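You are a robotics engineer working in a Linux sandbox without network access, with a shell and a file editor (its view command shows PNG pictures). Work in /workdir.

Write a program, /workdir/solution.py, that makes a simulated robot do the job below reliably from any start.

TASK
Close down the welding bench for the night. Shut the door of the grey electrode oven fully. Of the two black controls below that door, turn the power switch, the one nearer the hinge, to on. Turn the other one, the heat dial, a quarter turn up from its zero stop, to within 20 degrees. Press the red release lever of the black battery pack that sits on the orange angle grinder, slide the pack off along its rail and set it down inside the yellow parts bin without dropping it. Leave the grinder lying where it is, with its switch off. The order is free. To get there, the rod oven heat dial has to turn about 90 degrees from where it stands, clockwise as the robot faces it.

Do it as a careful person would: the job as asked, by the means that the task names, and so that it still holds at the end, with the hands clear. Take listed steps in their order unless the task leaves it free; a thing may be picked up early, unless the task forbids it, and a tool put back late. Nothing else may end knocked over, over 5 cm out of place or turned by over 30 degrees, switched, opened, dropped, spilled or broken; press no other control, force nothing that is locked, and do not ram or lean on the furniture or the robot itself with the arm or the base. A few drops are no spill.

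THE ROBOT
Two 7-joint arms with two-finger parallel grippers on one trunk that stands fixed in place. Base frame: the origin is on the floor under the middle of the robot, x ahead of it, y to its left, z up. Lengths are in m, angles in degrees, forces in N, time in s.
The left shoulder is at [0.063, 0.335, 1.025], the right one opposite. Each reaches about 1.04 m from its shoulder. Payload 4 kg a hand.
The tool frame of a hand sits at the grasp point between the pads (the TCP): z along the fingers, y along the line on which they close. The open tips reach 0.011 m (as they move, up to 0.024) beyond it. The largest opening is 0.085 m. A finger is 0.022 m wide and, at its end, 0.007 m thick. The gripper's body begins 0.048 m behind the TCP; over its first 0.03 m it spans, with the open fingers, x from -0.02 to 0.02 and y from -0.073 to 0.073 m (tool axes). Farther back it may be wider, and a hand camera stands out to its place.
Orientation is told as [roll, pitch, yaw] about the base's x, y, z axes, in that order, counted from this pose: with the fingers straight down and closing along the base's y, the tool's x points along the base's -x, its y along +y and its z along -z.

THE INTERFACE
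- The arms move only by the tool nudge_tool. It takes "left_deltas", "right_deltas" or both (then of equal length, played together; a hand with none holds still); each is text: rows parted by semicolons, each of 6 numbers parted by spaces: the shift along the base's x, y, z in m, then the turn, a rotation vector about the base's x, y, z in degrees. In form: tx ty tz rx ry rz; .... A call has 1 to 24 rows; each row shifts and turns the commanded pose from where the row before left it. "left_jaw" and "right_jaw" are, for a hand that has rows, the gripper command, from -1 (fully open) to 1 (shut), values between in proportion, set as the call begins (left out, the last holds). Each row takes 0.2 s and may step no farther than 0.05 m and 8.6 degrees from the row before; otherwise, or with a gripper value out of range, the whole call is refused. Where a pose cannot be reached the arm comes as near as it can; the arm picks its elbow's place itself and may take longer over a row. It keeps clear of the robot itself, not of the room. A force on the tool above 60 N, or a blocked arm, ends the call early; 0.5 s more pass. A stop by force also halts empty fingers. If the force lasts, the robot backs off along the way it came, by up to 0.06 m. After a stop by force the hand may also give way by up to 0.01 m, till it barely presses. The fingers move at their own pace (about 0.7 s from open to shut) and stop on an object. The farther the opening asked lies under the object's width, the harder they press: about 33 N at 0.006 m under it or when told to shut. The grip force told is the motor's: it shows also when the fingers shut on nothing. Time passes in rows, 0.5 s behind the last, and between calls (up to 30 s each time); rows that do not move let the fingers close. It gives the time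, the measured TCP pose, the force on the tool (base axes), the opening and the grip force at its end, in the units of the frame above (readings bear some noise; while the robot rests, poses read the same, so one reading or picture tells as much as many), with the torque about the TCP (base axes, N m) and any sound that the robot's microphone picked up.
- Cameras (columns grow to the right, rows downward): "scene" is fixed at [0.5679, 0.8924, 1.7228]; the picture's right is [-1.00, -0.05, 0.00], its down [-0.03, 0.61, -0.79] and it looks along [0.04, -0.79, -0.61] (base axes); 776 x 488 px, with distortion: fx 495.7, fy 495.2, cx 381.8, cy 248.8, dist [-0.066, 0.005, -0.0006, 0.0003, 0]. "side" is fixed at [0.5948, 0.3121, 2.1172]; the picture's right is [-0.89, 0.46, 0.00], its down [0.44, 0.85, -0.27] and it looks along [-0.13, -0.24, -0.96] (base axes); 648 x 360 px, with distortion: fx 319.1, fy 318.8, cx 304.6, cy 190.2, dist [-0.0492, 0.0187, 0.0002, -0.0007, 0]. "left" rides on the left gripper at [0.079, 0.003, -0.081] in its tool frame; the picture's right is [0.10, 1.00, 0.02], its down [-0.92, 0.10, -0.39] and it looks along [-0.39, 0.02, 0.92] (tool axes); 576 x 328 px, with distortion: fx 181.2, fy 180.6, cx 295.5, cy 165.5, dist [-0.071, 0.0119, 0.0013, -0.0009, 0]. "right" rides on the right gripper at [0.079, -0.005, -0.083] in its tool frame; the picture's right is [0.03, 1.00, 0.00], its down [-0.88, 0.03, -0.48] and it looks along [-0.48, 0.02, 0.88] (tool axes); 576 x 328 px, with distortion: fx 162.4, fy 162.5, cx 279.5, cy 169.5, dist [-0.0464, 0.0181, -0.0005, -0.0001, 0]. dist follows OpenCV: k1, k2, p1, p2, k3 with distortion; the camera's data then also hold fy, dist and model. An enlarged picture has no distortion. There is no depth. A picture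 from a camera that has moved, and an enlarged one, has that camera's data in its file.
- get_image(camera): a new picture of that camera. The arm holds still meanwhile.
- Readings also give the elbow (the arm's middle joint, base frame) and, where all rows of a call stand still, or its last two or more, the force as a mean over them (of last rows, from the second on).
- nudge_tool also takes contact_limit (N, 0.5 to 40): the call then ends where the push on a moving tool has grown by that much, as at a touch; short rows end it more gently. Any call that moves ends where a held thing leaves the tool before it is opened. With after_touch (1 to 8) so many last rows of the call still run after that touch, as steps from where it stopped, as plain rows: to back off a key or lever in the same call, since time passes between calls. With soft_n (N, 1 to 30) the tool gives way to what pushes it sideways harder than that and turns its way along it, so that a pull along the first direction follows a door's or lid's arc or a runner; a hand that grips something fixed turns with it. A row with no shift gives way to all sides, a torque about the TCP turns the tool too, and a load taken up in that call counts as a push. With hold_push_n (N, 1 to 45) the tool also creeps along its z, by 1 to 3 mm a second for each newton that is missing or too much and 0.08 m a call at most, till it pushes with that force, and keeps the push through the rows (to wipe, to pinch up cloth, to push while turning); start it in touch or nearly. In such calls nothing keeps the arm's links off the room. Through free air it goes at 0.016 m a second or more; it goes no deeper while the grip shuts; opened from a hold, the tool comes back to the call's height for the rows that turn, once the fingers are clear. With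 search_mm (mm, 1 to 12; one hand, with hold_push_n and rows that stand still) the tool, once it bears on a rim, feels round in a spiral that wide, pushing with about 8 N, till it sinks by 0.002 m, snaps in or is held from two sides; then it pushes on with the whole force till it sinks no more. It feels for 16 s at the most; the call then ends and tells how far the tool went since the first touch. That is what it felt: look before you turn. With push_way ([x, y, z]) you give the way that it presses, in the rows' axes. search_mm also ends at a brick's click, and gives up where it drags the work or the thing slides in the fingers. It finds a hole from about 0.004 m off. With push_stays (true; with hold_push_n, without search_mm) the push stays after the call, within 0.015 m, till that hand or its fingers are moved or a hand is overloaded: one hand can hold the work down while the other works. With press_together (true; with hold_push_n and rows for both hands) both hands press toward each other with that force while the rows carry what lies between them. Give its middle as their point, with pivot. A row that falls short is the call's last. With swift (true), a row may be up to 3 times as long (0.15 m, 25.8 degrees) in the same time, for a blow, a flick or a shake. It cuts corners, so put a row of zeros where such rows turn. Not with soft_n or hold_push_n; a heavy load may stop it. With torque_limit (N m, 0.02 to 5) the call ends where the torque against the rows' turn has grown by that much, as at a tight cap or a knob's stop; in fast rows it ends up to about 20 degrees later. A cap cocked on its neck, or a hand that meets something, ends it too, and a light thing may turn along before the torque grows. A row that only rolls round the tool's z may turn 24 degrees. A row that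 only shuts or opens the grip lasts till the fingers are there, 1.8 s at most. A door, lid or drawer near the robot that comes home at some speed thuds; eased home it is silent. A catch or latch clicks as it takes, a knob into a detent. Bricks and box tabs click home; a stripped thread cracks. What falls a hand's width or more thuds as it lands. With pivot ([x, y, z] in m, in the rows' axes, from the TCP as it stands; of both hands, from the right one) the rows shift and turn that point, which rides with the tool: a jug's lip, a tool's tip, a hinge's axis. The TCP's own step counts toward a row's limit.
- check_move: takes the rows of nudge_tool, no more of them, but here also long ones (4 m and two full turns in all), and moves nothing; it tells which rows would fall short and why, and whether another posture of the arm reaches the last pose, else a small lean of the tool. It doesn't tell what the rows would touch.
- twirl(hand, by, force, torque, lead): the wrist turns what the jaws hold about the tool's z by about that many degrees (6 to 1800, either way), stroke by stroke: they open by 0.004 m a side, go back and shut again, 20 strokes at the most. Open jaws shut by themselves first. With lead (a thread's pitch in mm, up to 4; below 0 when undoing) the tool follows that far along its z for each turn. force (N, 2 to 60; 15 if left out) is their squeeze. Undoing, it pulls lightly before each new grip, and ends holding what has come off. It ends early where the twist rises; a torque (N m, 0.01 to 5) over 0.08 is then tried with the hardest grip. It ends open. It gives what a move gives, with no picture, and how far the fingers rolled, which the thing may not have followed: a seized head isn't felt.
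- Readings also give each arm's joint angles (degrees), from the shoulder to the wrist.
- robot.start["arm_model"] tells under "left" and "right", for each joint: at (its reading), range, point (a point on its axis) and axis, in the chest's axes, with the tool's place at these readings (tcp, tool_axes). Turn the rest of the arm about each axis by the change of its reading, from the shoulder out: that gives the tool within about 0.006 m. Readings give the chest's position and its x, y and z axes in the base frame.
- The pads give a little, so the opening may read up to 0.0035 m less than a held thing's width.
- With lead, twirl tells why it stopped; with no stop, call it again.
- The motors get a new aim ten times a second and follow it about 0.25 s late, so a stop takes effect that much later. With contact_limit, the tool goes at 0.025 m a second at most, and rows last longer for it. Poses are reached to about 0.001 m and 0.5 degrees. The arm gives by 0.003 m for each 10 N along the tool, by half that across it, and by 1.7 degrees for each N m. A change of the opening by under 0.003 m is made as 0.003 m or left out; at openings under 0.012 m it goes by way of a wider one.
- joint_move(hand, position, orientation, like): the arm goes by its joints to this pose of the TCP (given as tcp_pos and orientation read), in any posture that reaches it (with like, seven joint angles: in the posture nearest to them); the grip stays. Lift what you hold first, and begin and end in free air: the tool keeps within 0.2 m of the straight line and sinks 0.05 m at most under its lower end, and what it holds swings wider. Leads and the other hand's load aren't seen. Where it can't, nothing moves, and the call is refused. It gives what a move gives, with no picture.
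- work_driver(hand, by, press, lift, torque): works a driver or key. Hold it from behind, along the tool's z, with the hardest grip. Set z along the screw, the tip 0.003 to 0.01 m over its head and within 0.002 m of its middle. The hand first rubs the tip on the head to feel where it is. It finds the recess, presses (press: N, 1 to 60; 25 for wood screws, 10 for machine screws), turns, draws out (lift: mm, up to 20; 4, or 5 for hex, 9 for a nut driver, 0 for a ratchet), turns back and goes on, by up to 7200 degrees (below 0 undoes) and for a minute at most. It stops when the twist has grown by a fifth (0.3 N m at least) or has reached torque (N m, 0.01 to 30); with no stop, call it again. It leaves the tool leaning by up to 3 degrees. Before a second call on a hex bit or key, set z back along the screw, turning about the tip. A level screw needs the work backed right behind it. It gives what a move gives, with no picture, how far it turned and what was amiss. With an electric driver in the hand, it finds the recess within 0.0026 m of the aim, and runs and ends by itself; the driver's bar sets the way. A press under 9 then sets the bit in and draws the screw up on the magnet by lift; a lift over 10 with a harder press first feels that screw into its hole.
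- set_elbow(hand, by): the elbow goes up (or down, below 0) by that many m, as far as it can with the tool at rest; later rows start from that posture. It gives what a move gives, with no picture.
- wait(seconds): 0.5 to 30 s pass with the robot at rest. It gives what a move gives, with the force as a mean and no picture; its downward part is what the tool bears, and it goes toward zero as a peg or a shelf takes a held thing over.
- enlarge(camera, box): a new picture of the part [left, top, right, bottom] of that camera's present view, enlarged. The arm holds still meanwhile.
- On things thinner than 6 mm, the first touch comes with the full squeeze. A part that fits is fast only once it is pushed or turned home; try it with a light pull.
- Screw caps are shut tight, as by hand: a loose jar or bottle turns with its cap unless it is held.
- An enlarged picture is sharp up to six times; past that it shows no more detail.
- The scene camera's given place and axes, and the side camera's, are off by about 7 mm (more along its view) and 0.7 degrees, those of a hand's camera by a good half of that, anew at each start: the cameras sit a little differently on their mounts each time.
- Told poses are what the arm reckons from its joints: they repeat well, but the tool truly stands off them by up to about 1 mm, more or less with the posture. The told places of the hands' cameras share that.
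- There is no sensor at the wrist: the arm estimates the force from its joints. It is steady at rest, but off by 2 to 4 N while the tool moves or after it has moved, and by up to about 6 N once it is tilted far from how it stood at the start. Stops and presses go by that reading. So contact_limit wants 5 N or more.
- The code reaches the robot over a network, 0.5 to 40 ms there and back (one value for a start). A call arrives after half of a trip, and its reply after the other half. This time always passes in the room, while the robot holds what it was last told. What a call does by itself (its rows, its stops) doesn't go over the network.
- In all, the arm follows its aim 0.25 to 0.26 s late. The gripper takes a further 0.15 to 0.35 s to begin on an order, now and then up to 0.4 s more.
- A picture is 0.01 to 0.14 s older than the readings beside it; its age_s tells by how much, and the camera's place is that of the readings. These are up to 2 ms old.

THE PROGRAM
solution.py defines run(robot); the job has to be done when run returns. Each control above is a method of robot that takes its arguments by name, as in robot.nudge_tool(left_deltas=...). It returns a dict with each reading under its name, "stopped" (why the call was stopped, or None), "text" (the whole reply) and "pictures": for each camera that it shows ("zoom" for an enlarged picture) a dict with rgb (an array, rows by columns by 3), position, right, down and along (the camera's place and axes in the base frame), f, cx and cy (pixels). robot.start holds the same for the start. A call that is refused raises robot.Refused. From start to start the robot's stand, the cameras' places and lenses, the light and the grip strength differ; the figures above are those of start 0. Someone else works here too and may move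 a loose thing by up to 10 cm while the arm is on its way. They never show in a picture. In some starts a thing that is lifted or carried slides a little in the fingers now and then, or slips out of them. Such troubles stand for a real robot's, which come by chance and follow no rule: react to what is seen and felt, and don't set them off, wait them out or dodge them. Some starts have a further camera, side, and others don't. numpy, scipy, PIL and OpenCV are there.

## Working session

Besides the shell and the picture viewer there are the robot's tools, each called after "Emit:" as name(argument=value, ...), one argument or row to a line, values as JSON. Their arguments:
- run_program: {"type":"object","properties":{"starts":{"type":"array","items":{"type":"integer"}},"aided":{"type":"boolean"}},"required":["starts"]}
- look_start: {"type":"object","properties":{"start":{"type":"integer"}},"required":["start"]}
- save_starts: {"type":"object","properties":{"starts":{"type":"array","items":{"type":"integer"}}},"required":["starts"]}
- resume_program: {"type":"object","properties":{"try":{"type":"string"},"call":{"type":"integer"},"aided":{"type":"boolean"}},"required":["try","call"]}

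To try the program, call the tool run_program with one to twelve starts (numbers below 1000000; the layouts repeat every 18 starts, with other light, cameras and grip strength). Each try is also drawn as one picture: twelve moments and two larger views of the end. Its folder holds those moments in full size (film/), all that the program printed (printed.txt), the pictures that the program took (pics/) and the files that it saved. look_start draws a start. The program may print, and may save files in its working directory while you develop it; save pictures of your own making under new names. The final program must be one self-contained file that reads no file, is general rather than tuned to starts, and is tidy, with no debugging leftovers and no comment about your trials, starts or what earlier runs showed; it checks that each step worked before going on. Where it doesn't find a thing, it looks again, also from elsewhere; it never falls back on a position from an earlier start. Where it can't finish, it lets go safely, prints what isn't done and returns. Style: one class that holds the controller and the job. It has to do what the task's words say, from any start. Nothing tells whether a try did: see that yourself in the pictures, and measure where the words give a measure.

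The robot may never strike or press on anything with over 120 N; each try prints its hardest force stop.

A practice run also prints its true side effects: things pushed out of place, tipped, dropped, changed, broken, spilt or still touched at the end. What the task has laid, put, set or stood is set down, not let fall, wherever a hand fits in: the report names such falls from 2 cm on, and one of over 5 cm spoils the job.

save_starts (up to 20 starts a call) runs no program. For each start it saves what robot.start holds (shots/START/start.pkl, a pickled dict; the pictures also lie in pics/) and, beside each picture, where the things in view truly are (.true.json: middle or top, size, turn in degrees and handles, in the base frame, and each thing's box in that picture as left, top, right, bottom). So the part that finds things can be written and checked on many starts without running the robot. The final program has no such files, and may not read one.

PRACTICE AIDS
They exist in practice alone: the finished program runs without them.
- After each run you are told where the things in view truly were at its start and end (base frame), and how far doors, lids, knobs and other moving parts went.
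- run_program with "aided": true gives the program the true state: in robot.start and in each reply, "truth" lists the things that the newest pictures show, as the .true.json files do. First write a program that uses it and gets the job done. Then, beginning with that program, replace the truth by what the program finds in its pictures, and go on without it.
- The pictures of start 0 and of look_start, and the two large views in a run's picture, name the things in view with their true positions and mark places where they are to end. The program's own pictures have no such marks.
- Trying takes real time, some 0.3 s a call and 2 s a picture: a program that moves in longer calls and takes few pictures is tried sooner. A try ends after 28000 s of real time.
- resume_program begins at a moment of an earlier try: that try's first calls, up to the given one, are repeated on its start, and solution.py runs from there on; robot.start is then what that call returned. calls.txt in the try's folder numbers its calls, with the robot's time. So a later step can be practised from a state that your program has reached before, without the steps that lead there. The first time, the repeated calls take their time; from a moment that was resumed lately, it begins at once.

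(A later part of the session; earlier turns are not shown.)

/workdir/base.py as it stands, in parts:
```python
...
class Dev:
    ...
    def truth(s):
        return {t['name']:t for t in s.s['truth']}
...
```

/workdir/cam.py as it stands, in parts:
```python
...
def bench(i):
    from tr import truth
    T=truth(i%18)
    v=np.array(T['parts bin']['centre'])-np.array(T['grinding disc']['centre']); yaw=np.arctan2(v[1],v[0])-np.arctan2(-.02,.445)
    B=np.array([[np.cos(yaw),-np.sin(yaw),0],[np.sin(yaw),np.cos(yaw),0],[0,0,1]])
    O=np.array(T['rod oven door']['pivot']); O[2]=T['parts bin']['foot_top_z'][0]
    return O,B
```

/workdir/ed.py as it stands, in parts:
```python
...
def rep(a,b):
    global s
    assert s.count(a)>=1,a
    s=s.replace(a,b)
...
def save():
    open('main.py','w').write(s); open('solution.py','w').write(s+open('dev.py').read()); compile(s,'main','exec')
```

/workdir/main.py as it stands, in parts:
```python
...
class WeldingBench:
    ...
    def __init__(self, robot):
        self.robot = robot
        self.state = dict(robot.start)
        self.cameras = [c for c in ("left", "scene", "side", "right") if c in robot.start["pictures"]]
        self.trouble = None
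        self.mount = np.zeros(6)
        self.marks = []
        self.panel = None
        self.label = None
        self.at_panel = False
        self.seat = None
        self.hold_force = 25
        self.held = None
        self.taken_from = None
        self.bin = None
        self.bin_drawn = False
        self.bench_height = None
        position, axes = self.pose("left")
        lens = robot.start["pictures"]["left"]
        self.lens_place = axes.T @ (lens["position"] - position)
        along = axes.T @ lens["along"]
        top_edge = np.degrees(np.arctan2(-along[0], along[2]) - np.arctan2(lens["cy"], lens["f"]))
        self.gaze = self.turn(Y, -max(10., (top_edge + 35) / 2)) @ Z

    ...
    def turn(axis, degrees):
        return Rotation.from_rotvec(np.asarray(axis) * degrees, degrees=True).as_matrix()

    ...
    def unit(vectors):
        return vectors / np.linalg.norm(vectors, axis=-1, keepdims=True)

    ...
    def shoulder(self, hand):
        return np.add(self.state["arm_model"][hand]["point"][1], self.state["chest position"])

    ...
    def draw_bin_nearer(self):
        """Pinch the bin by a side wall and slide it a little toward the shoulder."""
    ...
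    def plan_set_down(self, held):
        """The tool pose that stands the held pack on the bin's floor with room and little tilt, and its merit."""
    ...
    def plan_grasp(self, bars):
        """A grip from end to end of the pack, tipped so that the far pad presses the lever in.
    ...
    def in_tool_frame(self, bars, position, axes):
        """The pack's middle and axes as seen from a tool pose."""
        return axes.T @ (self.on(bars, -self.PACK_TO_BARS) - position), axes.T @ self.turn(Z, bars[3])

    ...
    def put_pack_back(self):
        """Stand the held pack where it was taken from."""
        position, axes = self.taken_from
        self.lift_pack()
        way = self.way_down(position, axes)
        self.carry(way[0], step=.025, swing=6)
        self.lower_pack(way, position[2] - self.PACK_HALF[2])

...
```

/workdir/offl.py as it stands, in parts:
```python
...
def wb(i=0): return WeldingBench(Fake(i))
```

```bash
cd /workdir && sed -n 780,1100p main.py; cat dev.py; cat ed.py
```

```text
            if room.max() > .002 and merit > best_merit:
                best, best_merit = (self.bin[:3] + bin_axes @ places[room.argmax()], bin_axes @ axes), merit
        return best, best_merit

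    # -------------------------------------------------------------------- pack

    def bench_lookouts(self):
        return [(np.array([x, y, 1.22]), self.aim(heading, 48))
                for x, y, heading in ((.55, .3, -5), (.62, .42, 0), (.4, .25, -10), (.45, .55, 15))]

    def measure_pack(self, bars):
        heading = self.heading(bars[:3] - self.shoulder("left"))
        directions = [self.aim(heading + 10, 52), self.aim(heading - 15, 65, 30), self.aim(heading - 55, 55)]
        return self.measure("bars", bars, directions, .2)

    def plan_grasp(self, bars):
        """A grip from end to end of the pack, tipped so that the far pad presses the lever in.

        The hand leans sideways as far as the arm needs, and as suits the bin.
        """
        middle, pack_axes = self.on(bars, -self.PACK_TO_BARS), self.turn(Z, bars[3])
        position = middle + pack_axes @ self.PACK_TO_GRIP
        side = 1 if (self.shoulder("left") - middle) @ pack_axes[:, 1] > -.1 else -1
        down = np.column_stack([-side * Y, -side * X, -Z])
        plans = []
        for tip, skew in ((12, 0), (11, 3), (10, 6), (10, 9), (8, 9), (6, 12)):
            for lean in range(20, 46):
                axes = pack_axes @ self.turn(Z, side * skew) @ self.turn(Y, tip) @ self.turn(X, -side * lean) @ down
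                if self.reaches(position + pack_axes @ (.006, 0, self.RAIL), axes):
                    merit = max(self.plan_set_down(self.in_tool_frame(bars, position, axes))[1], -.001 * lean)
                    plans.append((merit - .00003 * skew ** 2 - .0003 * (12 - tip) ** 2, axes))
                    break
        if not plans:
            raise RuntimeError("the pack is out of reach")
        return position, max(plans, key=lambda plan: plan[0])[1]

    def confirm_pack(self, bars):
        """Make sure that the pack still is where it was measured."""
        seen = self.sight("bars", bars)
        if seen:
            picture, bearings = seen[1]
            place, axes = self.viewpoint(picture)
            misses = np.cross(bearings, (self.on(bars, self.MARKS["bars"]) - place) @ axes)
            if np.linalg.norm(misses, axis=1).max() < .004:
                return
        raise RuntimeError("the pack isn't where it was measured")

    def holding_pose(self, bars, height):
        """The right tool's pose with its shut fingertips over the grinder's body, between switch and pack."""
        spot = self.on(bars, self.PACK_TO_BODY_TOP - self.PACK_TO_BARS)
        axes = self.aim(50 + np.clip(bars[3], -10, 10), 50, 45)
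        tips = self.corners((-.01, -.006, self.SHUT_TIP), (.01, .006, self.SHUT_TIP)) @ axes.T
        return spot + height * Z - tips[tips[:, 2].argmin()], axes

    def pull_pack(self, bars):
        """Hold the grinder down, squeeze the lever and draw the pack up its rail."""
        position, axes = self.plan_grasp(bars)
        pack_axes = self.turn(Z, bars[3])
        rise, roomy = self.unit(Z - axes[2, 1] * axes[:, 1]), position + .002 * pack_axes[:, 0]
        self.set_gap("left", self.OPEN)
        self.travel("left", *self.within_reach(roomy + .09 * rise, axes))
        self.glide("left", self.within_reach(roomy + .05 * rise, axes))
        self.confirm_pack(bars)

        over, pressing = self.holding_pose(bars, .03)
        way = [(over - .12 * pressing[:, 2] + aside, pressing) for aside in ((-.15, -.1, .12), (-.05, 0, 0))]
        self.set_gap("right", 0)
        self.travel("right", *way[0], self.REACHING_ACROSS)
        try:
            self.glide("right", way[1], (over, pressing))
            self.confirm_pack(bars)
            self.shift("right", -.045 * Z, step=.003, contact_limit=8)
            if abs(over[2] - self.pose("right")[0][2] - .032) > .008:
                raise RuntimeError("the right hand doesn't meet the grinder's body")
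            self.play("right", [np.zeros(6)] * 8, hold_push_n=self.hold_force, push_way=[0, 0, -1], push_stays=True)
            self.confirm_pack(bars)

            if not self.glide("left", (roomy + self.RAIL * rise, axes), (roomy, axes), step=.005, contact_limit=10):
                raise RuntimeError("the fingers don't get round the pack")
            unloaded = self.force("left")[2]
            self.glide("left", (position, axes), gap=0)
            self.set_gap("left", 0)
            pulled = self.holds_pack() and self.shift("left", self.RAIL * Z, step=.002, contact_limit=40)
            if not (pulled and self.holds_pack() and unloaded - self.force("left")[2] < 12):
                self.glide("left", (position, axes), step=.003, contact_limit=40)
                self.hold_force = 40
                raise RuntimeError("the pack doesn't come off")
            self.held, self.taken_from = self.in_tool_frame(bars, position, axes), (position, axes)
        finally:
            self.shift("right", (over[2] - min(over[2], self.pose("right")[0][2])) * Z, step=.008)
            self.glide("right", *way[::-1])
            self.take_posture("right", self.TUCKED["right"])

    def pick_up_pack(self, bars):
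        """Take a pack that lies loose, from the side where the hand stays clearest of bin and grinder."""
        position = self.on(bars, self.PACK_TO_GRIP - self.PACK_TO_BARS)
        grinder = np.r_[self.on(self.seat, -.4 * self.GRINDER_SIZE * X)[:2], self.bench_height, self.seat[3:]]
        obstacles = np.vstack([self.on(pose, self.rim(size * (.5, .5, 1)))
                               for pose, size in ((self.bin, self.BIN_SIZE), (grinder, self.GRINDER_SIZE))])
        plans = []
        for heading, dip in itertools.product(bars[3] + np.arange(0, 360, 90), (60, 70, 80)):
            axes = self.aim(heading, dip)
            askew = abs(self.wrap(heading - self.heading(position - self.shoulder("left"))))
            if askew < 110 and self.reaches(position + self.RAIL * Z, axes):
                plans.append((min(self.clearance(position[None], axes, obstacles)[0], .015) - .00003 * askew, axes))
        if not plans:
            raise RuntimeError("the loose pack is out of reach")
        axes = max(plans, key=lambda plan: plan[0])[1]
        self.travel("left", *self.within_reach(position + .12 * Z, axes))
        self.confirm_pack(bars)
        way = [self.within_reach(position + height * Z, axes) for height in (.06, .03, 0)]
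        if not self.glide("left", *way, step=.005, contact_limit=8):
            raise RuntimeError("the fingers don't get round the loose pack")
        self.set_gap("left", 0)
        if not self.holds_pack():
            raise RuntimeError("the fingers miss the loose pack")
        self.held, self.taken_from = self.in_tool_frame(bars, position, axes), (position, axes)

    def in_tool_frame(self, bars, position, axes):
        """The pack's middle and axes as seen from a tool pose."""
        return axes.T @ (self.on(bars, -self.PACK_TO_BARS) - position), axes.T @ self.turn(Z, bars[3])

    def holds_pack(self):
        return .055 < self.gap("left") < .082

    def pack_in_hand(self, held):
        """Where the pack sits in the left tool's frame, by its charge bars; None if they don't show."""
        position, axes = self.pose("left")
        bars = self.PACK_TO_BARS + self.MARKS["bars"]

        def moved(values):
            return held[0] + .01 * values[:3], self.turn(values[3:], 10) @ held[1]

        def pixels(picture, values):
            offset, pack_axes = moved(values)
            return self.project(picture, position + (offset + bars @ pack_axes.T) @ axes.T)

        picture = self.picture("left")
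        expected = pixels(picture, np.zeros(6))
        picture = self.close_up(picture, expected.mean(0), 1.5 * np.ptp(expected, axis=0).max())
        outlines = [] if picture is None else self.outlines(picture, "bars")
        if not outlines:
            return None
        seen = min(outlines, key=lambda outline: (outline - pixels(picture, np.zeros(6))).std(0).sum())
        fit = least_squares(lambda values: np.r_[(pixels(picture, values) - seen).ravel(), values * (2, 2, 2, 6, 2, 6)],
                            np.zeros(6))
        return moved(fit.x) if abs(fit.fun[:16]).max() < 3 else None

    def carry(self, *poses, **options):
        """Glide with the pack in the left hand; true if it got to the last pose."""
        arrived = self.glide("left", *poses, **options)
        if not self.holds_pack():
            self.held = None
            raise RuntimeError("the pack slipped out of the fingers")
        return arrived

    def way_down(self, position, axes):
        """Tool poses from well above a pose to a little below it."""
        return [self.within_reach(position + height * Z, axes) for height in (.115, .095, .07, .05, .03, .012, -.012)]

    def way_into_bin(self):
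        """Tool poses from over the bin down to its floor, for the pack as it now sits in the fingers."""
        self.held = self.pack_in_hand(self.held) or self.held
        plan = self.plan_set_down(self.held)[0]
        if plan is None:
            raise RuntimeError("the bin is out of reach")
        return self.way_down(*plan)

    def pack_corners(self, margin=0.):
        position, axes = self.pose("left")
        half = self.PACK_HALF + margin
        return position + (self.held[0] + self.corners(-half, half) @ self.held[1].T) @ axes.T

    def lift_pack(self):
        """Raise the held pack above the bin's rim."""
        position, axes = self.pose("left")
        lift = max(0, self.bench_height + self.BIN_SIZE[2] + .03 - self.pack_corners()[:, 2].min())
        self.carry(*(self.within_reach(position + share * lift * Z, axes) for share in (.5, 1)), step=.015)

    def lower_pack(self, way, ground):
        """Take the pack down a way till it touches, let go if it is on the ground, and come back up."""
        if self.carry(*way[:-1], step=.006, contact_limit=7) or not self.state["stopped"]:
            self.carry(way[-1], step=.0015, contact_limit=6)
        self.held = self.pack_in_hand(self.held) or self.held
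        if self.pack_corners()[:, 2].min() < ground + .009:
            self.set_gap("left", self.OPEN)
            self.held = None
        self.glide("left", *[pose for pose in way[::-1] if pose[0][2] > self.pose("left")[0][2]], step=.012)

    def set_pack_down(self):
        """Carry the pack over the bin, see that the bin is still there, and stand the pack on its floor."""
        self.lift_pack()
        for _ in range(3):
            way = self.way_into_bin()
            self.carry((self.pose("left")[0], way[0][1]), way[0], step=.025, swing=6)
            seen = self.fit_bin(self.picture("left"), self.bin)
            if seen is not None and abs(self.bin_corners(seen) - self.bin_corners(self.bin)).max() < .01:
                self.lower_pack(self.way_into_bin(), self.bench_height + self.BIN_WALL)
                if not self.held:
                    return
            self.locate_bin()
        raise RuntimeError("the pack doesn't get down to the bin's floor")

    def put_pack_back(self):
        """Stand the held pack where it was taken from."""
        position, axes = self.taken_from
        self.lift_pack()
        way = self.way_down(position, axes)
        self.carry(way[0], step=.025, swing=6)
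        self.lower_pack(way, position[2] - self.PACK_HALF[2])

    def pack_in_bin(self):
        """Whether a dark thing of the pack's size shows inside the bin's rim."""
        picture = self.locate_bin()
        inside = self.silhouette(picture, self.on(self.bin, self.rim(self.BIN_SIZE * (.46, .46, 1))))
        dark = cv2.morphologyEx(inside & ~self.bin_mask(picture), cv2.MORPH_OPEN, np.ones((7, 7), np.uint8))
        return dark.sum() > .04 * inside.sum()

    def take_pack(self):
        """Get the pack into the left hand: off the grinder or, once it has slipped, from where it lies."""
        self.set_gap("left", self.OPEN)
        bars = self.measure_pack(self.search("bars", self.bench_lookouts()))
        if not self.taken_from:
            self.seat = bars
            self.bench_height = self.on(bars, -self.PACK_TO_BARS - self.PACK_OVER_BENCH * Z)[2]
        self.locate_bin()
        if abs(self.on(bars, self.MARKS["bars"]) - self.on(self.seat, self.MARKS["bars"])).max() > .005:
            self.pick_up_pack(bars)
            return
        if not self.bin_drawn and not self.plan_set_down(self.in_tool_frame(bars, *self.plan_grasp(bars)))[0]:
            self.draw_bin_nearer()
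        self.pull_pack(bars)

    def stow_pack(self):
        """Bring the pack into the bin, going on from wherever it is."""
        self.leave_panel()
        if self.held and not self.plan_set_down(self.held)[0]:
            self.put_pack_back()
        if not self.held:
            if self.taken_from and self.pack_in_bin():
                return
            self.take_pack()
        self.set_pack_down()
        if not self.pack_in_bin():
            raise RuntimeError("the pack doesn't show in the bin")

    # --------------------------------------------------------------------- job

    def back_off(self):
        """Let go of whatever is fixed and draw the left hand into free air."""
        if not self.held:
            position, axes = self.pose("left")
            if self.gap("left") > .003:
                self.set_gap("left", min(self.gap("left") + .02, self.OPEN))
            if position[2] < 1.25 and not self.at_panel:
                self.glide("left", self.within_reach(position - .05 * axes[:, 2] + .04 * Z, axes), step=.015)

    def attempt(self, step, tries):
        """Run a step until it succeeds, backing off after each trouble; true if it did."""
        for _ in range(tries):
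            try:
                if self.trouble:
                    self.back_off()
                step()
                self.trouble = None
                return True
            except (RuntimeError, ValueError, cv2.error, self.robot.Refused) as error:
                self.trouble = error
        return False

    def clear_hands(self):
        if self.held:
            self.put_pack_back()
        self.leave_panel()
        self.tuck("right")
        self.tuck("left")

    def work(self):
        for task, step, tries in (("shut the oven door", self.shut_door, 2),
                                  ("turn the power switch on", self.switch_on, 3),
                                  ("turn the heat dial up", self.turn_up_heat, 3),
                                  ("put the battery pack in the bin", self.stow_pack, 5),
                                  ("clear the hands", self.clear_hands, 2)):
            print(f"done: {task}" if self.attempt(step, tries) else f"NOT DONE: {task}: {self.trouble}")


def run(robot):
    WeldingBench(robot).work()

import time as _time, pickle as _pickle
np.set_printoptions(precision=4,suppress=True,linewidth=220)
class Dev(WeldingBench):
    log=[]
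    def note(s,*a): s.log.append(' '.join(str(x) for x in a))
    n=0
    def call(s,name,**k):
        s.n+=1
        try: r=super().call(name,**k)
        except s.robot.Refused as e:
            s.note(s.n,'!REFUSED',name,e); raise
        h=k.get('hand') or ('left' if 'left_deltas' in k else 'right' if 'right_deltas' in k else 'left' if name=='wait' else None)
        if h:
            known=('time','left_','right_','chest','left joints allow','right joints allow')
            extra=[l[:170] for l in r['text'].split('\n') if not l.startswith(known)]
            dq=''
            if 'like' in k: dq='dq%.0f'%abs(np.array(k['like'])-r[h+'_joint angles']).max()
            s.note(s.n,name[:5],h[0],r.get('time'),r.get(h+'_tcp_pos'),'F',r.get(h+'_wrist_force'),'T',r.get(h+'_torque'),'g',r.get(h+'_finger_gap'),'q',[round(x) for x in r.get(h+'_joint angles')],dq,'!'+str(extra) if extra else '')
        elif name=='enlarge' or name=='get_image':
            if 'truth' in r:
                T={t['name']:t for t in r['truth']}
                s.note(s.n,'  truth',[(n[-7:],T[n].get('now')) for n in T if 'oven' in n or 'release' in n],[(n[-4:],T[n]['centre'],T[n]['yaw'],T[n]['tilt']) for n in ('battery pack','angle grinder','parts bin') if n in T]) if name=='get_image' else 0
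        return r
    def detect(s,p,kind):
        r=super().detect(p,kind); s.note(s.n,'  detect',kind,p and p['camera'],r[0] if r else '!NONE'); return r
    def adjust(s,marks):
        t=_time.process_time(); r=super().adjust(marks); s.note(s.n,'# adjust',marks[-1]['kind'],r[1][-1],'mount',r[0],'mis',np.round(r[2],1),'cpu %.1f'%(_time.process_time()-t)); return r
    def attempt(s,step,tries):
        def st():
            try: step()
            except Exception as e:
                s.note(s.n,'!!TROUBLE',repr(e)); print('trouble at',s.n,repr(e)); raise
        return super().attempt(st,tries)
    def confirm_pack(s,bars):
        o=s.sight
        def g(k,b):
            r=o(k,b)
            if r:
                pl,ax=s.viewpoint(r[1][0]); s.note(s.n,'# confirm %.4f'%np.linalg.norm(np.cross(r[1][1],(s.on(b,s.MARKS['bars'])-pl)@ax),axis=1).max())
            return r
        s.sight=g
        try: return super().confirm_pack(bars)
        finally: del s.sight
    def pack_corners(s,m=0.):
        r=super().pack_corners(m); m or s.note(s.n,'# lowest %.4f'%(r[:,2].min()-s.bench_height)); return r
    def pointer(s,name):
        r=super().pointer(name); s.note(s.n,'# pointer',name,round(r,1)); return r
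for _m in ('fit_bin','plan_grasp','pack_in_bin','pack_in_hand'):
    if hasattr(WeldingBench,_m):
        def _w(s,*a,_m=_m,**k):
            t=_time.process_time(); r=getattr(WeldingBench,_m)(s,*a,**k); s.note(s.n,'#',_m,' '.join(str(r).split())[:260],'cpu %.1f'%(_time.process_time()-t)); return r
        setattr(Dev,_m,_w)
def run(robot):
    d=Dev(robot); d.log=[]
    try: d.work()
    finally:
        open('log.txt','w').write('\n'.join(d.log)+'\n')
        _pickle.dump([dict(m,views=[({k:v for k,v in p.items() if k!='rgb'},b) for p,b in m['views']]) for m in d.marks],open('marks.pkl','wb'))
s=open('main.py').read()
def rep(a,b):
    global s
    assert s.count(a)>=1,a
    s=s.replace(a,b)
def cut(a,b,new):
    global s
    i=s.index(a); j=s.index(b,i); s=s[:i]+new+s[j:]
def save():
    open('main.py','w').write(s); open('solution.py','w').write(s+open('dev.py').read()); compile(s,'main','exec')
```

```bash
cd /workdir && ls runs | tail -30; ls runs/029_start662134; awk 'NR>=90 && NR<=135' runs/029_start662134/calls.txt | cut -c1-170; wc -l runs/029_*/calls.txt; cat tmp/g.py; cat tmp/b.py; cat offl.py
```

```text
024_start31
025_start21
026_start21
027_start303135
027_start36008
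027_start424745
027_start551080
027_start627055
027_start736608
027_start770963
027_start816283
027_start874604
027_start876850
027_start917165
027_start939834
028_start31
029_start193630
029_start199126
029_start534801
029_start535455
029_start536775
029_start551094
029_start600872
029_start615917
029_start662134
029_start842950
029_start896580
029_start923359
030_start193630
030_start662134
calls.txt
film
film.png
pics
printed.txt
solution.py
90 158.8 s enlarge
91 162.4 s nudge_tool
92 164.5 s nudge_tool
93 164.5 s get_image
94 164.6 s enlarge
95 168.1 s nudge_tool
96 169.6 s nudge_tool
97 170.3 s nudge_tool
98 173.0 s nudge_tool
99 174.5 s nudge_tool
100 177.6 s nudge_tool
101 181.7 s joint_move
102 183.8 s nudge_tool
103 183.8 s get_image
104 183.8 s enlarge
105 186.0 s nudge_tool
106 186.9 s nudge_tool
107 191.8 s nudge_tool
108 194.6 s nudge_tool
109 194.6 s get_image
110 194.7 s enlarge
111 196.0 s nudge_tool
112 199.1 s nudge_tool
113 203.5 s joint_move
114 203.5 s get_image
115 204.3 s nudge_tool
116 206.9 s joint_move
117 206.9 s get_image
118 206.9 s enlarge
119 209.4 s joint_move
120 209.4 s get_image
121 209.4 s enlarge
122 214.5 s joint_move
123 214.5 s get_image
124 214.6 s enlarge
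125 216.7 s joint_move
126 216.7 s get_image
127 216.8 s enlarge
128 221.9 s joint_move
129 221.9 s get_image
130 223.2 s nudge_tool
131 227.6 s joint_move
132 228.7 s nudge_tool
133 228.7 s get_image
134 228.7 s enlarge
135 229.5 s nudge_tool
  167 runs/029_start193630/calls.txt
  119 runs/029_start199126/calls.txt
  123 runs/029_start534801/calls.txt
  118 runs/029_start535455/calls.txt
  118 runs/029_start536775/calls.txt
  118 runs/029_start551094/calls.txt
  119 runs/029_start600872/calls.txt
  118 runs/029_start615917/calls.txt
  216 runs/029_start662134/calls.txt
  119 runs/029_start842950/calls.txt
  118 runs/029_start896580/calls.txt
  118 runs/029_start923359/calls.txt
 1571 total
from offl import *
down=np.column_stack([-Y,-X,-Z])
for i in range(18):
    w=wb(i); T=truth(i); O,B=bench(i); yaw=np.degrees(np.arctan2(B[1,0],B[0,0])); w.bin=np.r_[T['parts bin']['centre'][:2],O[2],yaw,1]
    bars=np.r_[np.array(T['battery pack']['centre'])+B@w.PACK_TO_BARS,yaw,1]
    p,R=w.plan_grasp(bars); g=B.T@R; out=[]
    e=Rotation.from_matrix(g@down.T).as_euler('ZYX',degrees=True)
    rise=w.unit(Z-R[2,1]*R[:,1])
    for h in (0,.05,.09):
        q=w.posture('left',*w.within_reach(p+h*rise,R),np.array([0,25,0,65,0,50,0.])); out.append(None if q is None else q.round().astype(int))
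    print(i,((w.shoulder('left')-p)@B).round(2),e.round(),*out)
from offl import *
import glob
for d in sorted(glob.glob('runs/01[45]_start[0126]')):
    i=int(d.split('start')[1]); w=wb(i); T=truth(i); w.bench_height=T['parts bin']['foot_top_z'][0]
    f=sorted(glob.glob(d+'/pics/*_left.png'))[-1]; p=load(f); p['camera']='left'
    t=time.time(); r=w.fit_bin(p); print(i,r,T['parts bin']['centre'],T['parts bin']['yaw'],time.time()-t)
for i in range(18):
    w=wb(i); T=truth(i); O,B=bench(i); w.bench_height=O[2]; yaw=np.degrees(np.arctan2(B[1,0],B[0,0]))
    out=[]
    for c in w.cameras:
        r=w.fit_bin(dict(w.state['pictures'][c],camera=c)); out.append(c+':'+('-' if r is None else '%.3f'%np.linalg.norm(r[:2]-T['parts bin']['centre'][:2])))
    w.bin=np.r_[T['parts bin']['centre'][:2],O[2],yaw,1]; bars=np.r_[np.array(T['battery pack']['centre'])+B@w.PACK_TO_BARS,yaw,1]
    t=time.time(); p,R=w.plan_grasp(bars); g=B.T@R; t=time.time()-t
    e=Rotation.from_matrix(g@np.column_stack([-Y,-X,-Z]).T).as_euler('ZYX',degrees=True)
    pl,m=w.plan_set_down((-w.PACK_TO_GRIP@g,g.T))
    print(i,*out,e.round(0),'merit %.4f'%m,'t %.1f'%t,pl and ((pl[0]-w.bin[:3])@B,'tilt',np.degrees(np.arccos(min(1,(pl[1]@g.T)[2,2]))).round()))
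import sys,time; from main import *; from tr import *; from cam import load,bench
np.set_printoptions(precision=4,suppress=True,linewidth=220)
class Fake:
    Refused=Exception
    def __init__(s,i): s.start=start(i)
def wb(i=0): return WeldingBench(Fake(i))
```

```bash
cd /workdir && cat > tmp/r.py <<'E'
from offl import *
rng=np.random.default_rng(0)
for i in list(range(36)):
    w=wb(i); T=truth(i); O,B=bench(i); w.bench_height=O[2]; yaw=np.degrees(np.arctan2(B[1,0],B[0,0]))
    w.bin=np.r_[T['parts bin']['centre'][:2],O[2],yaw,1]; bars=np.r_[np.array(T['battery pack']['centre'])+B@w.PACK_TO_BARS,yaw,1]
    held=w.in_tool_frame(bars,*w.plan_grasp(bars))
    pl,m=w.plan_set_down(held)
    tilt=pl and np.degrees(np.arccos(min(1,(pl[1]@held[1])[2,2]))).round()
    fails=0
    if m<.008:
        for k in range(12):
            h=(held[0]+rng.normal(0,.002,3), w.turn(rng.normal(0,1,3),3)@held[1])
            fails+= w.plan_set_down(h)[0] is None
    b0=w.bin.copy(); w.bin[:3]+=.04*w.unit((w.shoulder('left')-w.bin[:3])*(1,1,0))
    print(i,'merit %.4f'%m,'tilt',tilt,'room %.4f'%(m+.0004*(tilt or 0)),'fails',fails,'drawn %.4f'%w.plan_set_down(held)[1],'dist %.3f'%np.linalg.norm(b0[:3]-w.shoulder('left')))
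E
PYTHONPATH=. timeout 550 python3 tmp/r.py
```

```text
Traceback (most recent call last):
  File "/workdir/tmp/r.py", line 1, in <module>
    from offl import *
  File "/workdir/offl.py", line 1, in <module>
    import sys,time; from main import *; from tr import *; from cam import load,bench
                     ^^^^^^^^^^^^^^^^^^
  File "/workdir/main.py", line 4, in <module>
    import cv2
ModuleNotFoundError: No module named 'cv2'
```

```bash
cd /workdir && cat > tmp/e1.py <<'E'
from ed import *
rep("""        self.bin_drawn = False
        self.bench_height = None
""","""        self.bin_too_far = False
        self.bin_drawn = False
        self.bench_height = None
""")
rep("""        if not self.bin_drawn and not self.plan_set_down(self.in_tool_frame(bars, *self.plan_grasp(bars)))[0]:
            self.draw_bin_nearer()
""","""        plan = self.plan_set_down(self.in_tool_frame(bars, *self.plan_grasp(bars)))[0]
        if (self.bin_too_far or not plan) and not self.bin_drawn:
            self.draw_bin_nearer()
""")
rep("""        if self.held and not self.plan_set_down(self.held)[0]:
            self.put_pack_back()
""","""        if self.held and not self.plan_set_down(self.held)[0]:
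            self.bin_too_far = True
            self.put_pack_back()
""")
save()
E
python3 tmp/e1.py && diff main_v4.py main.py; python3 - <<'E'
import numpy as np
r=np.random.default_rng(77)
print([int(r.integers(1000,55000))*18+k for k in (4,4,4,4,4,13,13,13)])
print([int(x) for x in r.integers(1000,999999,12)])
E
cat sumlog.py
```

```text
83a84
>         self.bin_too_far = False
1009c1010,1011
<         if not self.bin_drawn and not self.plan_set_down(self.in_tool_frame(bars, *self.plan_grasp(bars)))[0]:
---
>         plan = self.plan_set_down(self.in_tool_frame(bars, *self.plan_grasp(bars)))[0]
>         if (self.bin_too_far or not plan) and not self.bin_drawn:
1016a1019
>             self.bin_too_far = True
[76108, 781924, 634936, 553738, 791140, 255055, 858811, 343093]
[968428, 319371, 358240, 390763, 327184, 801498, 188243, 91710, 911321, 374250, 211261, 791530]
import sys,glob,re
for pat in sys.argv[1:]:
  for d in sorted(glob.glob(f'runs/{pat}_start*')):
    L=open(d+'/log.txt').read().split('\n'); out=[]
    g=lambda k:[l for l in L if k in l]
    out.append('conf '+' '.join('%.1f'%(1000*float(l.split()[-1])) for l in g('# confirm')))
    out.append('low '+' '.join('%.1f'%(1000*float(l.split()[-1])) for l in g('# lowest')))
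    out.append('mis '+(re.search(r'mis (\[.*?\])',g('# adjust')[-1]).group(1) if g('# adjust') else ''))
    out.append('hand '+' '.join('None' if 'None' in l else str([round(1000*float(x)) for x in re.search(r'\[(.*?)\]',l).group(1).split(',')]).replace(' ','') for l in g('pack_in_hand')))
    out.append('none '+' '.join(l.split()[0]+l.split()[2][0] for l in g('!NONE')))
    out.append(' '.join(l.split()[0]+':'+('REF' if 'REFUSED' in l else 'TROUBLE' if 'TROUBLE' in l else 'reach' if 'out of reach' in l else 'left' if 'left the tool' in l else 'thud') for l in L if re.search('REFUSED|TROUBLE|out of reach|left the tool|thud',l)))
    print(d[5:],' | '.join(out))
```

Emit:
run_program(
  starts=[76108,781924,634936,553738,791140,255055,858811,343093],
)

```text
start 76108: the program ran to its end; ended at 213 s after 118 calls; force stops 0; side effects: none; picture: runs/031_start76108/film.png
truly, at the start (base frame, m): rod oven door middle [0.491, -0.151, 1.126], turned to 35.0 degrees (shut 0.0, open 110.0); rod oven power switch middle [0.604, -0.059, 0.966], turned to -0.0 degrees (shut 0.0, open 90.0); rod oven heat dial middle [0.597, -0.139, 0.966], turned to -0.0 degrees (shut 0.0, open 120.0); angle grinder middle [0.592, 0.262, 0.946], turned 176.0 degrees; battery pack middle [0.702, 0.224, 0.978], turned 176.0 degrees; parts bin middle [0.914, 0.187, 0.95], turned 176.0 degrees; grinding disc middle [0.472, 0.241, 0.982], turned to 0.0 degrees (shut 0.0, open 360.0); angle grinder switch middle [0.562, 0.234, 0.974], slid to 0.0 (shut 0.0, open 0.012)
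truly, at the end (base frame, m): rod oven door middle [0.59, -0.181, 1.126], turned to -0.0 degrees (shut 0.0, open 110.0); rod oven power switch middle [0.604, -0.06, 0.966], turned to 90.0 degrees (shut 0.0, open 90.0); rod oven heat dial middle [0.597, -0.14, 0.966], turned to 91.2 degrees (shut 0.0, open 120.0); angle grinder middle [0.592, 0.262, 0.946], turned 176.0 degrees; battery pack middle [0.904, 0.184, 0.932], turned -100.0 degrees; parts bin middle [0.914, 0.187, 0.95], turned 176.0 degrees; grinding disc middle [0.472, 0.242, 0.982], turned to 0.0 degrees (shut 0.0, open 360.0); angle grinder switch middle [0.562, 0.235, 0.974], slid to 0.0 (shut 0.0, open 0.012)
truly, parts that move: rod oven door turns from 0 (shut) to 110 (open) degrees: 35 at the start, -0 to 35 on the way, -0 at the end; rod oven power switch turns from 0 (shut) to 90 (open) degrees: -0 at the start, -0 to 90 on the way, 90 at the end; rod oven heat dial turns from 0 (shut) to 120 (open) degrees: -0 at the start, -0 to 91.2 on the way, 91.2 at the end; grinding disc turns from 0 (shut) to 360 (open) degrees: 0 at the start, 0 to 0 on the way, 0 at the end; angle grinder switch slides from 0 (shut) to 12 (open) mm: 0 at the start, 0 to 0 on the way, 0 at the end; first battery pack release turns from 0 (shut) to 14 (open) degrees: -0 at the start, -0 to 11.2 on the way, -0 at the end; welding bench fourth drawer slides from 0 (shut) to 340 (open) mm: 0 at the start, 0 to 0 on the way, 0 at the end; welding bench third drawer slides from 0 (shut) to 340 (open) mm: 0 at the start, 0 to 0 on the way, 0 at the end
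done: shut the oven door
done: turn the power switch on
done: turn the heat dial up
done: put the battery pack in the bin
done: clear the hands

start 781924: the program ran to its end; ended at 210 s after 119 calls; force stops 0; side effects: none; picture: runs/031_start781924/film.png
truly, at the start (base frame, m): rod oven door middle [0.491, -0.151, 1.126], turned to 35.0 degrees (shut 0.0, open 110.0); rod oven power switch middle [0.604, -0.059, 0.966], turned to -0.0 degrees (shut 0.0, open 90.0); rod oven heat dial middle [0.597, -0.139, 0.966], turned to -0.0 degrees (shut 0.0, open 120.0); angle grinder middle [0.592, 0.262, 0.946], turned 176.0 degrees; battery pack middle [0.702, 0.224, 0.978], turned 176.0 degrees; parts bin middle [0.914, 0.187, 0.95], turned 176.0 degrees; grinding disc middle [0.472, 0.241, 0.982], turned to 0.0 degrees (shut 0.0, open 360.0); angle grinder switch middle [0.562, 0.234, 0.974], slid to 0.0 (shut 0.0, open 0.012)
truly, at the end (base frame, m): rod oven door middle [0.59, -0.181, 1.126], turned to -0.0 degrees (shut 0.0, open 110.0); rod oven power switch middle [0.604, -0.06, 0.966], turned to 90.0 degrees (shut 0.0, open 90.0); rod oven heat dial middle [0.597, -0.14, 0.966], turned to 90.9 degrees (shut 0.0, open 120.0); angle grinder middle [0.593, 0.263, 0.946], turned 176.0 degrees; battery pack middle [0.899, 0.153, 0.932], turned -100.0 degrees; parts bin middle [0.914, 0.187, 0.95], turned 176.0 degrees; grinding disc middle [0.474, 0.242, 0.982], turned to 0.0 degrees (shut 0.0, open 360.0); angle grinder switch middle [0.563, 0.235, 0.974], slid to 0.0 (shut 0.0, open 0.012)
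truly, parts that move: rod oven door turns from 0 (shut) to 110 (open) degrees: 35 at the start, -0 to 35 on the way, -0 at the end; rod oven power switch turns from 0 (shut) to 90 (open) degrees: -0 at the start, -0 to 90 on the way, 90 at the end; rod oven heat dial turns from 0 (shut) to 120 (open) degrees: -0 at the start, -0 to 90.9 on the way, 90.9 at the end; grinding disc turns from 0 (shut) to 360 (open) degrees: 0 at the start, 0 to 0 on the way, 0 at the end; angle grinder switch slides from 0 (shut) to 12 (open) mm: 0 at the start, 0 to 0 on the way, 0 at the end; first battery pack release turns from 0 (shut) to 14 (open) degrees: -0 at the start, -0 to 11.1 on the way, -0 at the end; welding bench fourth drawer slides from 0 (shut) to 340 (open) mm: 0 at the start, 0 to 0 on the way, 0 at the end; welding bench third drawer slides from 0 (shut) to 340 (open) mm: 0 at the start, 0 to 0 on the way, 0 at the end
done: shut the oven door
done: turn the power switch on
done: turn the heat dial up
done: put the battery pack in the bin
done: clear the hands

start 634936: the program ran to its end; ended at 210 s after 118 calls; force stops 0; side effects: none; picture: runs/031_start634936/film.png
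truly, at the start (base frame, m): rod oven door middle [0.491, -0.151, 1.126], turned to 35.0 degrees (shut 0.0, open 110.0); rod oven power switch middle [0.604, -0.059, 0.966], turned to -0.0 degrees (shut 0.0, open 90.0); rod oven heat dial middle [0.597, -0.139, 0.966], turned to -0.0 degrees (shut 0.0, open 120.0); angle grinder middle [0.592, 0.262, 0.946], turned 176.0 degrees; battery pack middle [0.702, 0.224, 0.978], turned 176.0 degrees; parts bin middle [0.914, 0.187, 0.95], turned 176.0 degrees; grinding disc middle [0.472, 0.241, 0.982], turned to 0.0 degrees (shut 0.0, open 360.0); angle grinder switch middle [0.562, 0.234, 0.974], slid to 0.0 (shut 0.0, open 0.012)
truly, at the end (base frame, m): rod oven door middle [0.59, -0.181, 1.126], turned to -0.0 degrees (shut 0.0, open 110.0); rod oven power switch middle [0.604, -0.06, 0.966], turned to 90.0 degrees (shut 0.0, open 90.0); rod oven heat dial middle [0.597, -0.14, 0.966], turned to 90.9 degrees (shut 0.0, open 120.0); angle grinder middle [0.592, 0.262, 0.946], turned 176.0 degrees; battery pack middle [0.904, 0.185, 0.932], turned -100.0 degrees; parts bin middle [0.914, 0.187, 0.95], turned 176.0 degrees; grinding disc middle [0.472, 0.241, 0.982], turned to 0.0 degrees (shut 0.0, open 360.0); angle grinder switch middle [0.562, 0.235, 0.974], slid to 0.0 (shut 0.0, open 0.012)
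truly, parts that move: rod oven door turns from 0 (shut) to 110 (open) degrees: 35 at the start, -0 to 35 on the way, -0 at the end; rod oven power switch turns from 0 (shut) to 90 (open) degrees: -0 at the start, -0 to 90 on the way, 90 at the end; rod oven heat dial turns from 0 (shut) to 120 (open) degrees: -0 at the start, -0 to 90.9 on the way, 90.9 at the end; grinding disc turns from 0 (shut) to 360 (open) degrees: 0 at the start, 0 to 0 on the way, 0 at the end; angle grinder switch slides from 0 (shut) to 12 (open) mm: 0 at the start, 0 to 0 on the way, 0 at the end; first battery pack release turns from 0 (shut) to 14 (open) degrees: -0 at the start, -0 to 11.2 on the way, -0 at the end; welding bench fourth drawer slides from 0 (shut) to 340 (open) mm: 0 at the start, 0 to 0 on the way, 0 at the end; welding bench third drawer slides from 0 (shut) to 340 (open) mm: 0 at the start, 0 to 0 on the way, 0 at the end
done: shut the oven door
done: turn the power switch on
done: turn the heat dial up
done: put the battery pack in the bin
done: clear the hands

start 553738: the program ran to its end; ended at 218 s after 118 calls; force stops 0; side effects: none; picture: runs/031_start553738/film.png
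truly, at the start (base frame, m): rod oven door middle [0.491, -0.151, 1.126], turned to 35.0 degrees (shut 0.0, open 110.0); rod oven power switch middle [0.604, -0.059, 0.966], turned to -0.0 degrees (shut 0.0, open 90.0); rod oven heat dial middle [0.597, -0.139, 0.966], turned to -0.0 degrees (shut 0.0, open 120.0); angle grinder middle [0.592, 0.262, 0.946], turned 176.0 degrees; battery pack middle [0.701, 0.224, 0.978], turned 176.0 degrees; parts bin middle [0.914, 0.187, 0.95], turned 176.0 degrees; grinding disc middle [0.472, 0.242, 0.982], turned to 0.0 degrees (shut 0.0, open 360.0); angle grinder switch middle [0.562, 0.235, 0.974], slid to 0.0 (shut 0.0, open 0.012)
truly, at the end (base frame, m): rod oven door middle [0.591, -0.181, 1.126], turned to -0.0 degrees (shut 0.0, open 110.0); rod oven power switch middle [0.604, -0.06, 0.966], turned to 90.0 degrees (shut 0.0, open 90.0); rod oven heat dial middle [0.597, -0.14, 0.966], turned to 91.4 degrees (shut 0.0, open 120.0); angle grinder middle [0.592, 0.262, 0.946], turned 176.0 degrees; battery pack middle [0.898, 0.17, 0.932], turned -101.0 degrees; parts bin middle [0.914, 0.187, 0.95], turned 176.0 degrees; grinding disc middle [0.473, 0.242, 0.982], turned to 0.0 degrees (shut 0.0, open 360.0); angle grinder switch middle [0.562, 0.235, 0.974], slid to 0.0 (shut 0.0, open 0.012)
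truly, parts that move: rod oven door turns from 0 (shut) to 110 (open) degrees: 35 at the start, -0 to 35 on the way, -0 at the end; rod oven power switch turns from 0 (shut) to 90 (open) degrees: -0 at the start, -0 to 90 on the way, 90 at the end; rod oven heat dial turns from 0 (shut) to 120 (open) degrees: -0 at the start, -0 to 91.4 on the way, 91.4 at the end; grinding disc turns from 0 (shut) to 360 (open) degrees: 0 at the start, 0 to 0 on the way, 0 at the end; angle grinder switch slides from 0 (shut) to 12 (open) mm: 0 at the start, 0 to 0 on the way, 0 at the end; welding bench fourth drawer slides from 0 (shut) to 340 (open) mm: 0 at the start, 0 to 0 on the way, 0 at the end; first battery pack release turns from 0 (shut) to 14 (open) degrees: -0 at the start, -0 to 11 on the way, -0 at the end; welding bench third drawer slides from 0 (shut) to 340 (open) mm: 0 at the start, 0 to 0 on the way, 0 at the end
done: shut the oven door
done: turn the power switch on
done: turn the heat dial up
done: put the battery pack in the bin
done: clear the hands

start 791140: the program ran to its end; ended at 210 s after 119 calls; force stops 0; side effects: none; picture: runs/031_start791140/film.png
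truly, at the start (base frame, m): rod oven door middle [0.491, -0.151, 1.126], turned to 35.0 degrees (shut 0.0, open 110.0); rod oven power switch middle [0.604, -0.059, 0.966], turned to -0.0 degrees (shut 0.0, open 90.0); rod oven heat dial middle [0.597, -0.139, 0.966], turned to -0.0 degrees (shut 0.0, open 120.0); angle grinder middle [0.592, 0.262, 0.946], turned 176.0 degrees; battery pack middle [0.702, 0.224, 0.978], turned 176.0 degrees; parts bin middle [0.914, 0.187, 0.95], turned 176.0 degrees; grinding disc middle [0.472, 0.241, 0.982], turned to 0.0 degrees (shut 0.0, open 360.0); angle grinder switch middle [0.562, 0.234, 0.974], slid to 0.0 (shut 0.0, open 0.012)
truly, at the end (base frame, m): rod oven door middle [0.59, -0.181, 1.126], turned to -0.0 degrees (shut 0.0, open 110.0); rod oven power switch middle [0.604, -0.06, 0.966], turned to 90.0 degrees (shut 0.0, open 90.0); rod oven heat dial middle [0.597, -0.14, 0.966], turned to 91.1 degrees (shut 0.0, open 120.0); angle grinder middle [0.592, 0.262, 0.946], turned 176.0 degrees; battery pack middle [0.906, 0.186, 0.932], turned -100.0 degrees; parts bin middle [0.914, 0.187, 0.95], turned 176.0 degrees; grinding disc middle [0.473, 0.242, 0.982], turned to 0.0 degrees (shut 0.0, open 360.0); angle grinder switch middle [0.563, 0.235, 0.974], slid to 0.0 (shut 0.0, open 0.012)
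truly, parts that move: rod oven door turns from 0 (shut) to 110 (open) degrees: 35 at the start, -0 to 35 on the way, -0 at the end; rod oven power switch turns from 0 (shut) to 90 (open) degrees: -0 at the start, -0 to 90 on the way, 90 at the end; rod oven heat dial turns from 0 (shut) to 120 (open) degrees: -0 at the start, -0 to 91.1 on the way, 91.1 at the end; grinding disc turns from 0 (shut) to 360 (open) degrees: 0 at the start, 0 to 0 on the way, 0 at the end; angle grinder switch slides from 0 (shut) to 12 (open) mm: 0 at the start, 0 to 0 on the way, 0 at the end; welding bench fourth drawer slides from 0 (shut) to 340 (open) mm: 0 at the start, 0 to 0 on the way, 0 at the end; first battery pack release turns from 0 (shut) to 14 (open) degrees: -0 at the start, -0 to 11 on the way, -0 at the end; welding bench third drawer slides from 0 (shut) to 340 (open) mm: 0 at the start, 0 to 0 on the way, 0 at the end
done: shut the oven door
done: turn the power switch on
done: turn the heat dial up
done: put the battery pack in the bin
done: clear the hands

start 255055: the program ran to its end; ended at 218 s after 121 calls; force stops 0; side effects: none; picture: runs/031_start255055/film.png
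truly, at the start (base frame, m): rod oven door middle [0.472, -0.145, 1.129], turned to 39.4 degrees (shut 0.0, open 110.0); rod oven power switch middle [0.598, -0.064, 0.968], turned to -0.0 degrees (shut 0.0, open 90.0); rod oven heat dial middle [0.59, -0.143, 0.968], turned to -0.0 degrees (shut 0.0, open 120.0); angle grinder middle [0.594, 0.257, 0.949], turned 174.0 degrees; battery pack middle [0.703, 0.217, 0.981], turned 174.0 degrees; parts bin middle [0.914, 0.175, 0.953], turned 174.0 degrees; grinding disc middle [0.474, 0.24, 0.985], turned to 0.0 degrees (shut 0.0, open 360.0); angle grinder switch middle [0.563, 0.231, 0.976], slid to 0.0 (shut 0.0, open 0.012)
truly, at the end (base frame, m): rod oven door middle [0.582, -0.185, 1.129], turned to -0.0 degrees (shut 0.0, open 110.0); rod oven power switch middle [0.598, -0.064, 0.968], turned to 90.0 degrees (shut 0.0, open 90.0); rod oven heat dial middle [0.589, -0.144, 0.968], turned to 90.9 degrees (shut 0.0, open 120.0); angle grinder middle [0.594, 0.258, 0.949], turned 174.0 degrees; battery pack middle [0.902, 0.15, 0.934], turned -103.0 degrees; parts bin middle [0.915, 0.175, 0.953], turned 174.0 degrees; grinding disc middle [0.474, 0.24, 0.985], turned to 0.0 degrees (shut 0.0, open 360.0); angle grinder switch middle [0.563, 0.231, 0.976], slid to 0.0 (shut 0.0, open 0.012)
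truly, parts that move: rod oven door turns from 0 (shut) to 110 (open) degrees: 39.4 at the start, -0 to 39.4 on the way, -0 at the end; rod oven power switch turns from 0 (shut) to 90 (open) degrees: -0 at the start, -0 to 90 on the way, 90 at the end; rod oven heat dial turns from 0 (shut) to 120 (open) degrees: -0 at the start, -0 to 90.9 on the way, 90.9 at the end; grinding disc turns from 0 (shut) to 360 (open) degrees: 0 at the start, 0 to 0 on the way, 0 at the end; angle grinder switch slides from 0 (shut) to 12 (open) mm: 0 at the start, 0 to 0 on the way, 0 at the end; first battery pack release turns from 0 (shut) to 14 (open) degrees: -0 at the start, -0 to 11.2 on the way, -0 at the end; welding bench fourth drawer slides from 0 (shut) to 340 (open) mm: 0 at the start, 0 to 0 on the way, 0 at the end; welding bench third drawer slides from 0 (shut) to 340 (open) mm: 0 at the start, 0 to 0 on the way, 0 at the end
done: shut the oven door
done: turn the power switch on
done: turn the heat dial up
done: put the battery pack in the bin
done: clear the hands

start 858811: the program ran to its end; ended at 214 s after 118 calls; force stops 0; side effects: none; picture: runs/031_start858811/film.png
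truly, at the start (base frame, m): rod oven door middle [0.472, -0.145, 1.129], turned to 39.4 degrees (shut 0.0, open 110.0); rod oven power switch middle [0.598, -0.064, 0.968], turned to -0.0 degrees (shut 0.0, open 90.0); rod oven heat dial middle [0.59, -0.143, 0.968], turned to -0.0 degrees (shut 0.0, open 120.0); angle grinder middle [0.594, 0.258, 0.949], turned 174.0 degrees; battery pack middle [0.703, 0.217, 0.981], turned 174.0 degrees; parts bin middle [0.914, 0.175, 0.953], turned 174.0 degrees; grinding disc middle [0.474, 0.24, 0.985], turned to 0.0 degrees (shut 0.0, open 360.0); angle grinder switch middle [0.563, 0.231, 0.976], slid to 0.0 (shut 0.0, open 0.012)
truly, at the end (base frame, m): rod oven door middle [0.582, -0.185, 1.129], turned to -0.0 degrees (shut 0.0, open 110.0); rod oven power switch middle [0.598, -0.064, 0.968], turned to 90.0 degrees (shut 0.0, open 90.0); rod oven heat dial middle [0.589, -0.144, 0.968], turned to 91.1 degrees (shut 0.0, open 120.0); angle grinder middle [0.595, 0.259, 0.949], turned 174.0 degrees; battery pack middle [0.901, 0.145, 0.934], turned -113.0 degrees; parts bin middle [0.915, 0.175, 0.953], turned 174.0 degrees; grinding disc middle [0.476, 0.241, 0.985], turned to -0.0 degrees (shut 0.0, open 360.0); angle grinder switch middle [0.565, 0.232, 0.976], slid to 0.0 (shut 0.0, open 0.012)
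truly, parts that move: rod oven door turns from 0 (shut) to 110 (open) degrees: 39.4 at the start, -0 to 39.4 on the way, -0 at the end; rod oven power switch turns from 0 (shut) to 90 (open) degrees: -0 at the start, -0 to 90 on the way, 90 at the end; rod oven heat dial turns from 0 (shut) to 120 (open) degrees: -0 at the start, -0 to 91.1 on the way, 91.1 at the end; grinding disc turns from 0 (shut) to 360 (open) degrees: 0 at the start, 0 to 0 on the way, -0 at the end; angle grinder switch slides from 0 (shut) to 12 (open) mm: 0 at the start, 0 to 0 on the way, 0 at the end; first battery pack release turns from 0 (shut) to 14 (open) degrees: -0 at the start, -0 to 12.1 on the way, -0 at the end; welding bench fourth drawer slides from 0 (shut) to 340 (open) mm: 0 at the start, 0 to 0 on the way, 0 at the end; welding bench third drawer slides from 0 (shut) to 340 (open) mm: 0 at the start, 0 to 0 on the way, 0 at the end
done: shut the oven door
done: turn the power switch on
done: turn the heat dial up
done: put the battery pack in the bin
done: clear the hands

start 343093: the program ran to its end; ended at 219 s after 118 calls; force stops 0; side effects: none; picture: runs/031_start343093/film.png
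truly, at the start (base frame, m): rod oven door middle [0.472, -0.145, 1.129], turned to 39.4 degrees (shut 0.0, open 110.0); rod oven power switch middle [0.598, -0.064, 0.968], turned to -0.0 degrees (shut 0.0, open 90.0); rod oven heat dial middle [0.59, -0.143, 0.968], turned to -0.0 degrees (shut 0.0, open 120.0); angle grinder middle [0.594, 0.257, 0.949], turned 174.0 degrees; battery pack middle [0.703, 0.217, 0.981], turned 174.0 degrees; parts bin middle [0.914, 0.175, 0.953], turned 174.0 degrees; grinding disc middle [0.474, 0.24, 0.985], turned to 0.0 degrees (shut 0.0, open 360.0); angle grinder switch middle [0.563, 0.231, 0.976], slid to 0.0 (shut 0.0, open 0.012)
truly, at the end (base frame, m): rod oven door middle [0.582, -0.185, 1.129], turned to -0.0 degrees (shut 0.0, open 110.0); rod oven power switch middle [0.598, -0.064, 0.968], turned to 90.0 degrees (shut 0.0, open 90.0); rod oven heat dial middle [0.589, -0.144, 0.968], turned to 91.1 degrees (shut 0.0, open 120.0); angle grinder middle [0.595, 0.258, 0.949], turned 174.0 degrees; battery pack middle [0.895, 0.165, 0.934], turned -104.0 degrees; parts bin middle [0.914, 0.175, 0.953], turned 174.0 degrees; grinding disc middle [0.475, 0.241, 0.985], turned to 0.0 degrees (shut 0.0, open 360.0); angle grinder switch middle [0.564, 0.232, 0.976], slid to 0.0 (shut 0.0, open 0.012)
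truly, parts that move: rod oven door turns from 0 (shut) to 110 (open) degrees: 39.4 at the start, -0 to 39.4 on the way, -0 at the end; rod oven power switch turns from 0 (shut) to 90 (open) degrees: -0 at the start, -0 to 90 on the way, 90 at the end; rod oven heat dial turns from 0 (shut) to 120 (open) degrees: -0 at the start, -0 to 91.1 on the way, 91.1 at the end; grinding disc turns from 0 (shut) to 360 (open) degrees: 0 at the start, 0 to 0 on the way, 0 at the end; angle grinder switch slides from 0 (shut) to 12 (open) mm: 0 at the start, 0 to 0 on the way, 0 at the end; first battery pack release turns from 0 (shut) to 14 (open) degrees: -0 at the start, -0 to 11.6 on the way, -0 at the end; welding bench fourth drawer slides from 0 (shut) to 340 (open) mm: 0 at the start, 0 to 0 on the way, 0 at the end; welding bench third drawer slides from 0 (shut) to 340 (open) mm: 0 at the start, 0 to 0 on the way, 0 at the end
done: shut the oven door
done: turn the power switch on
done: turn the heat dial up
done: put the battery pack in the bin
done: clear the hands
```

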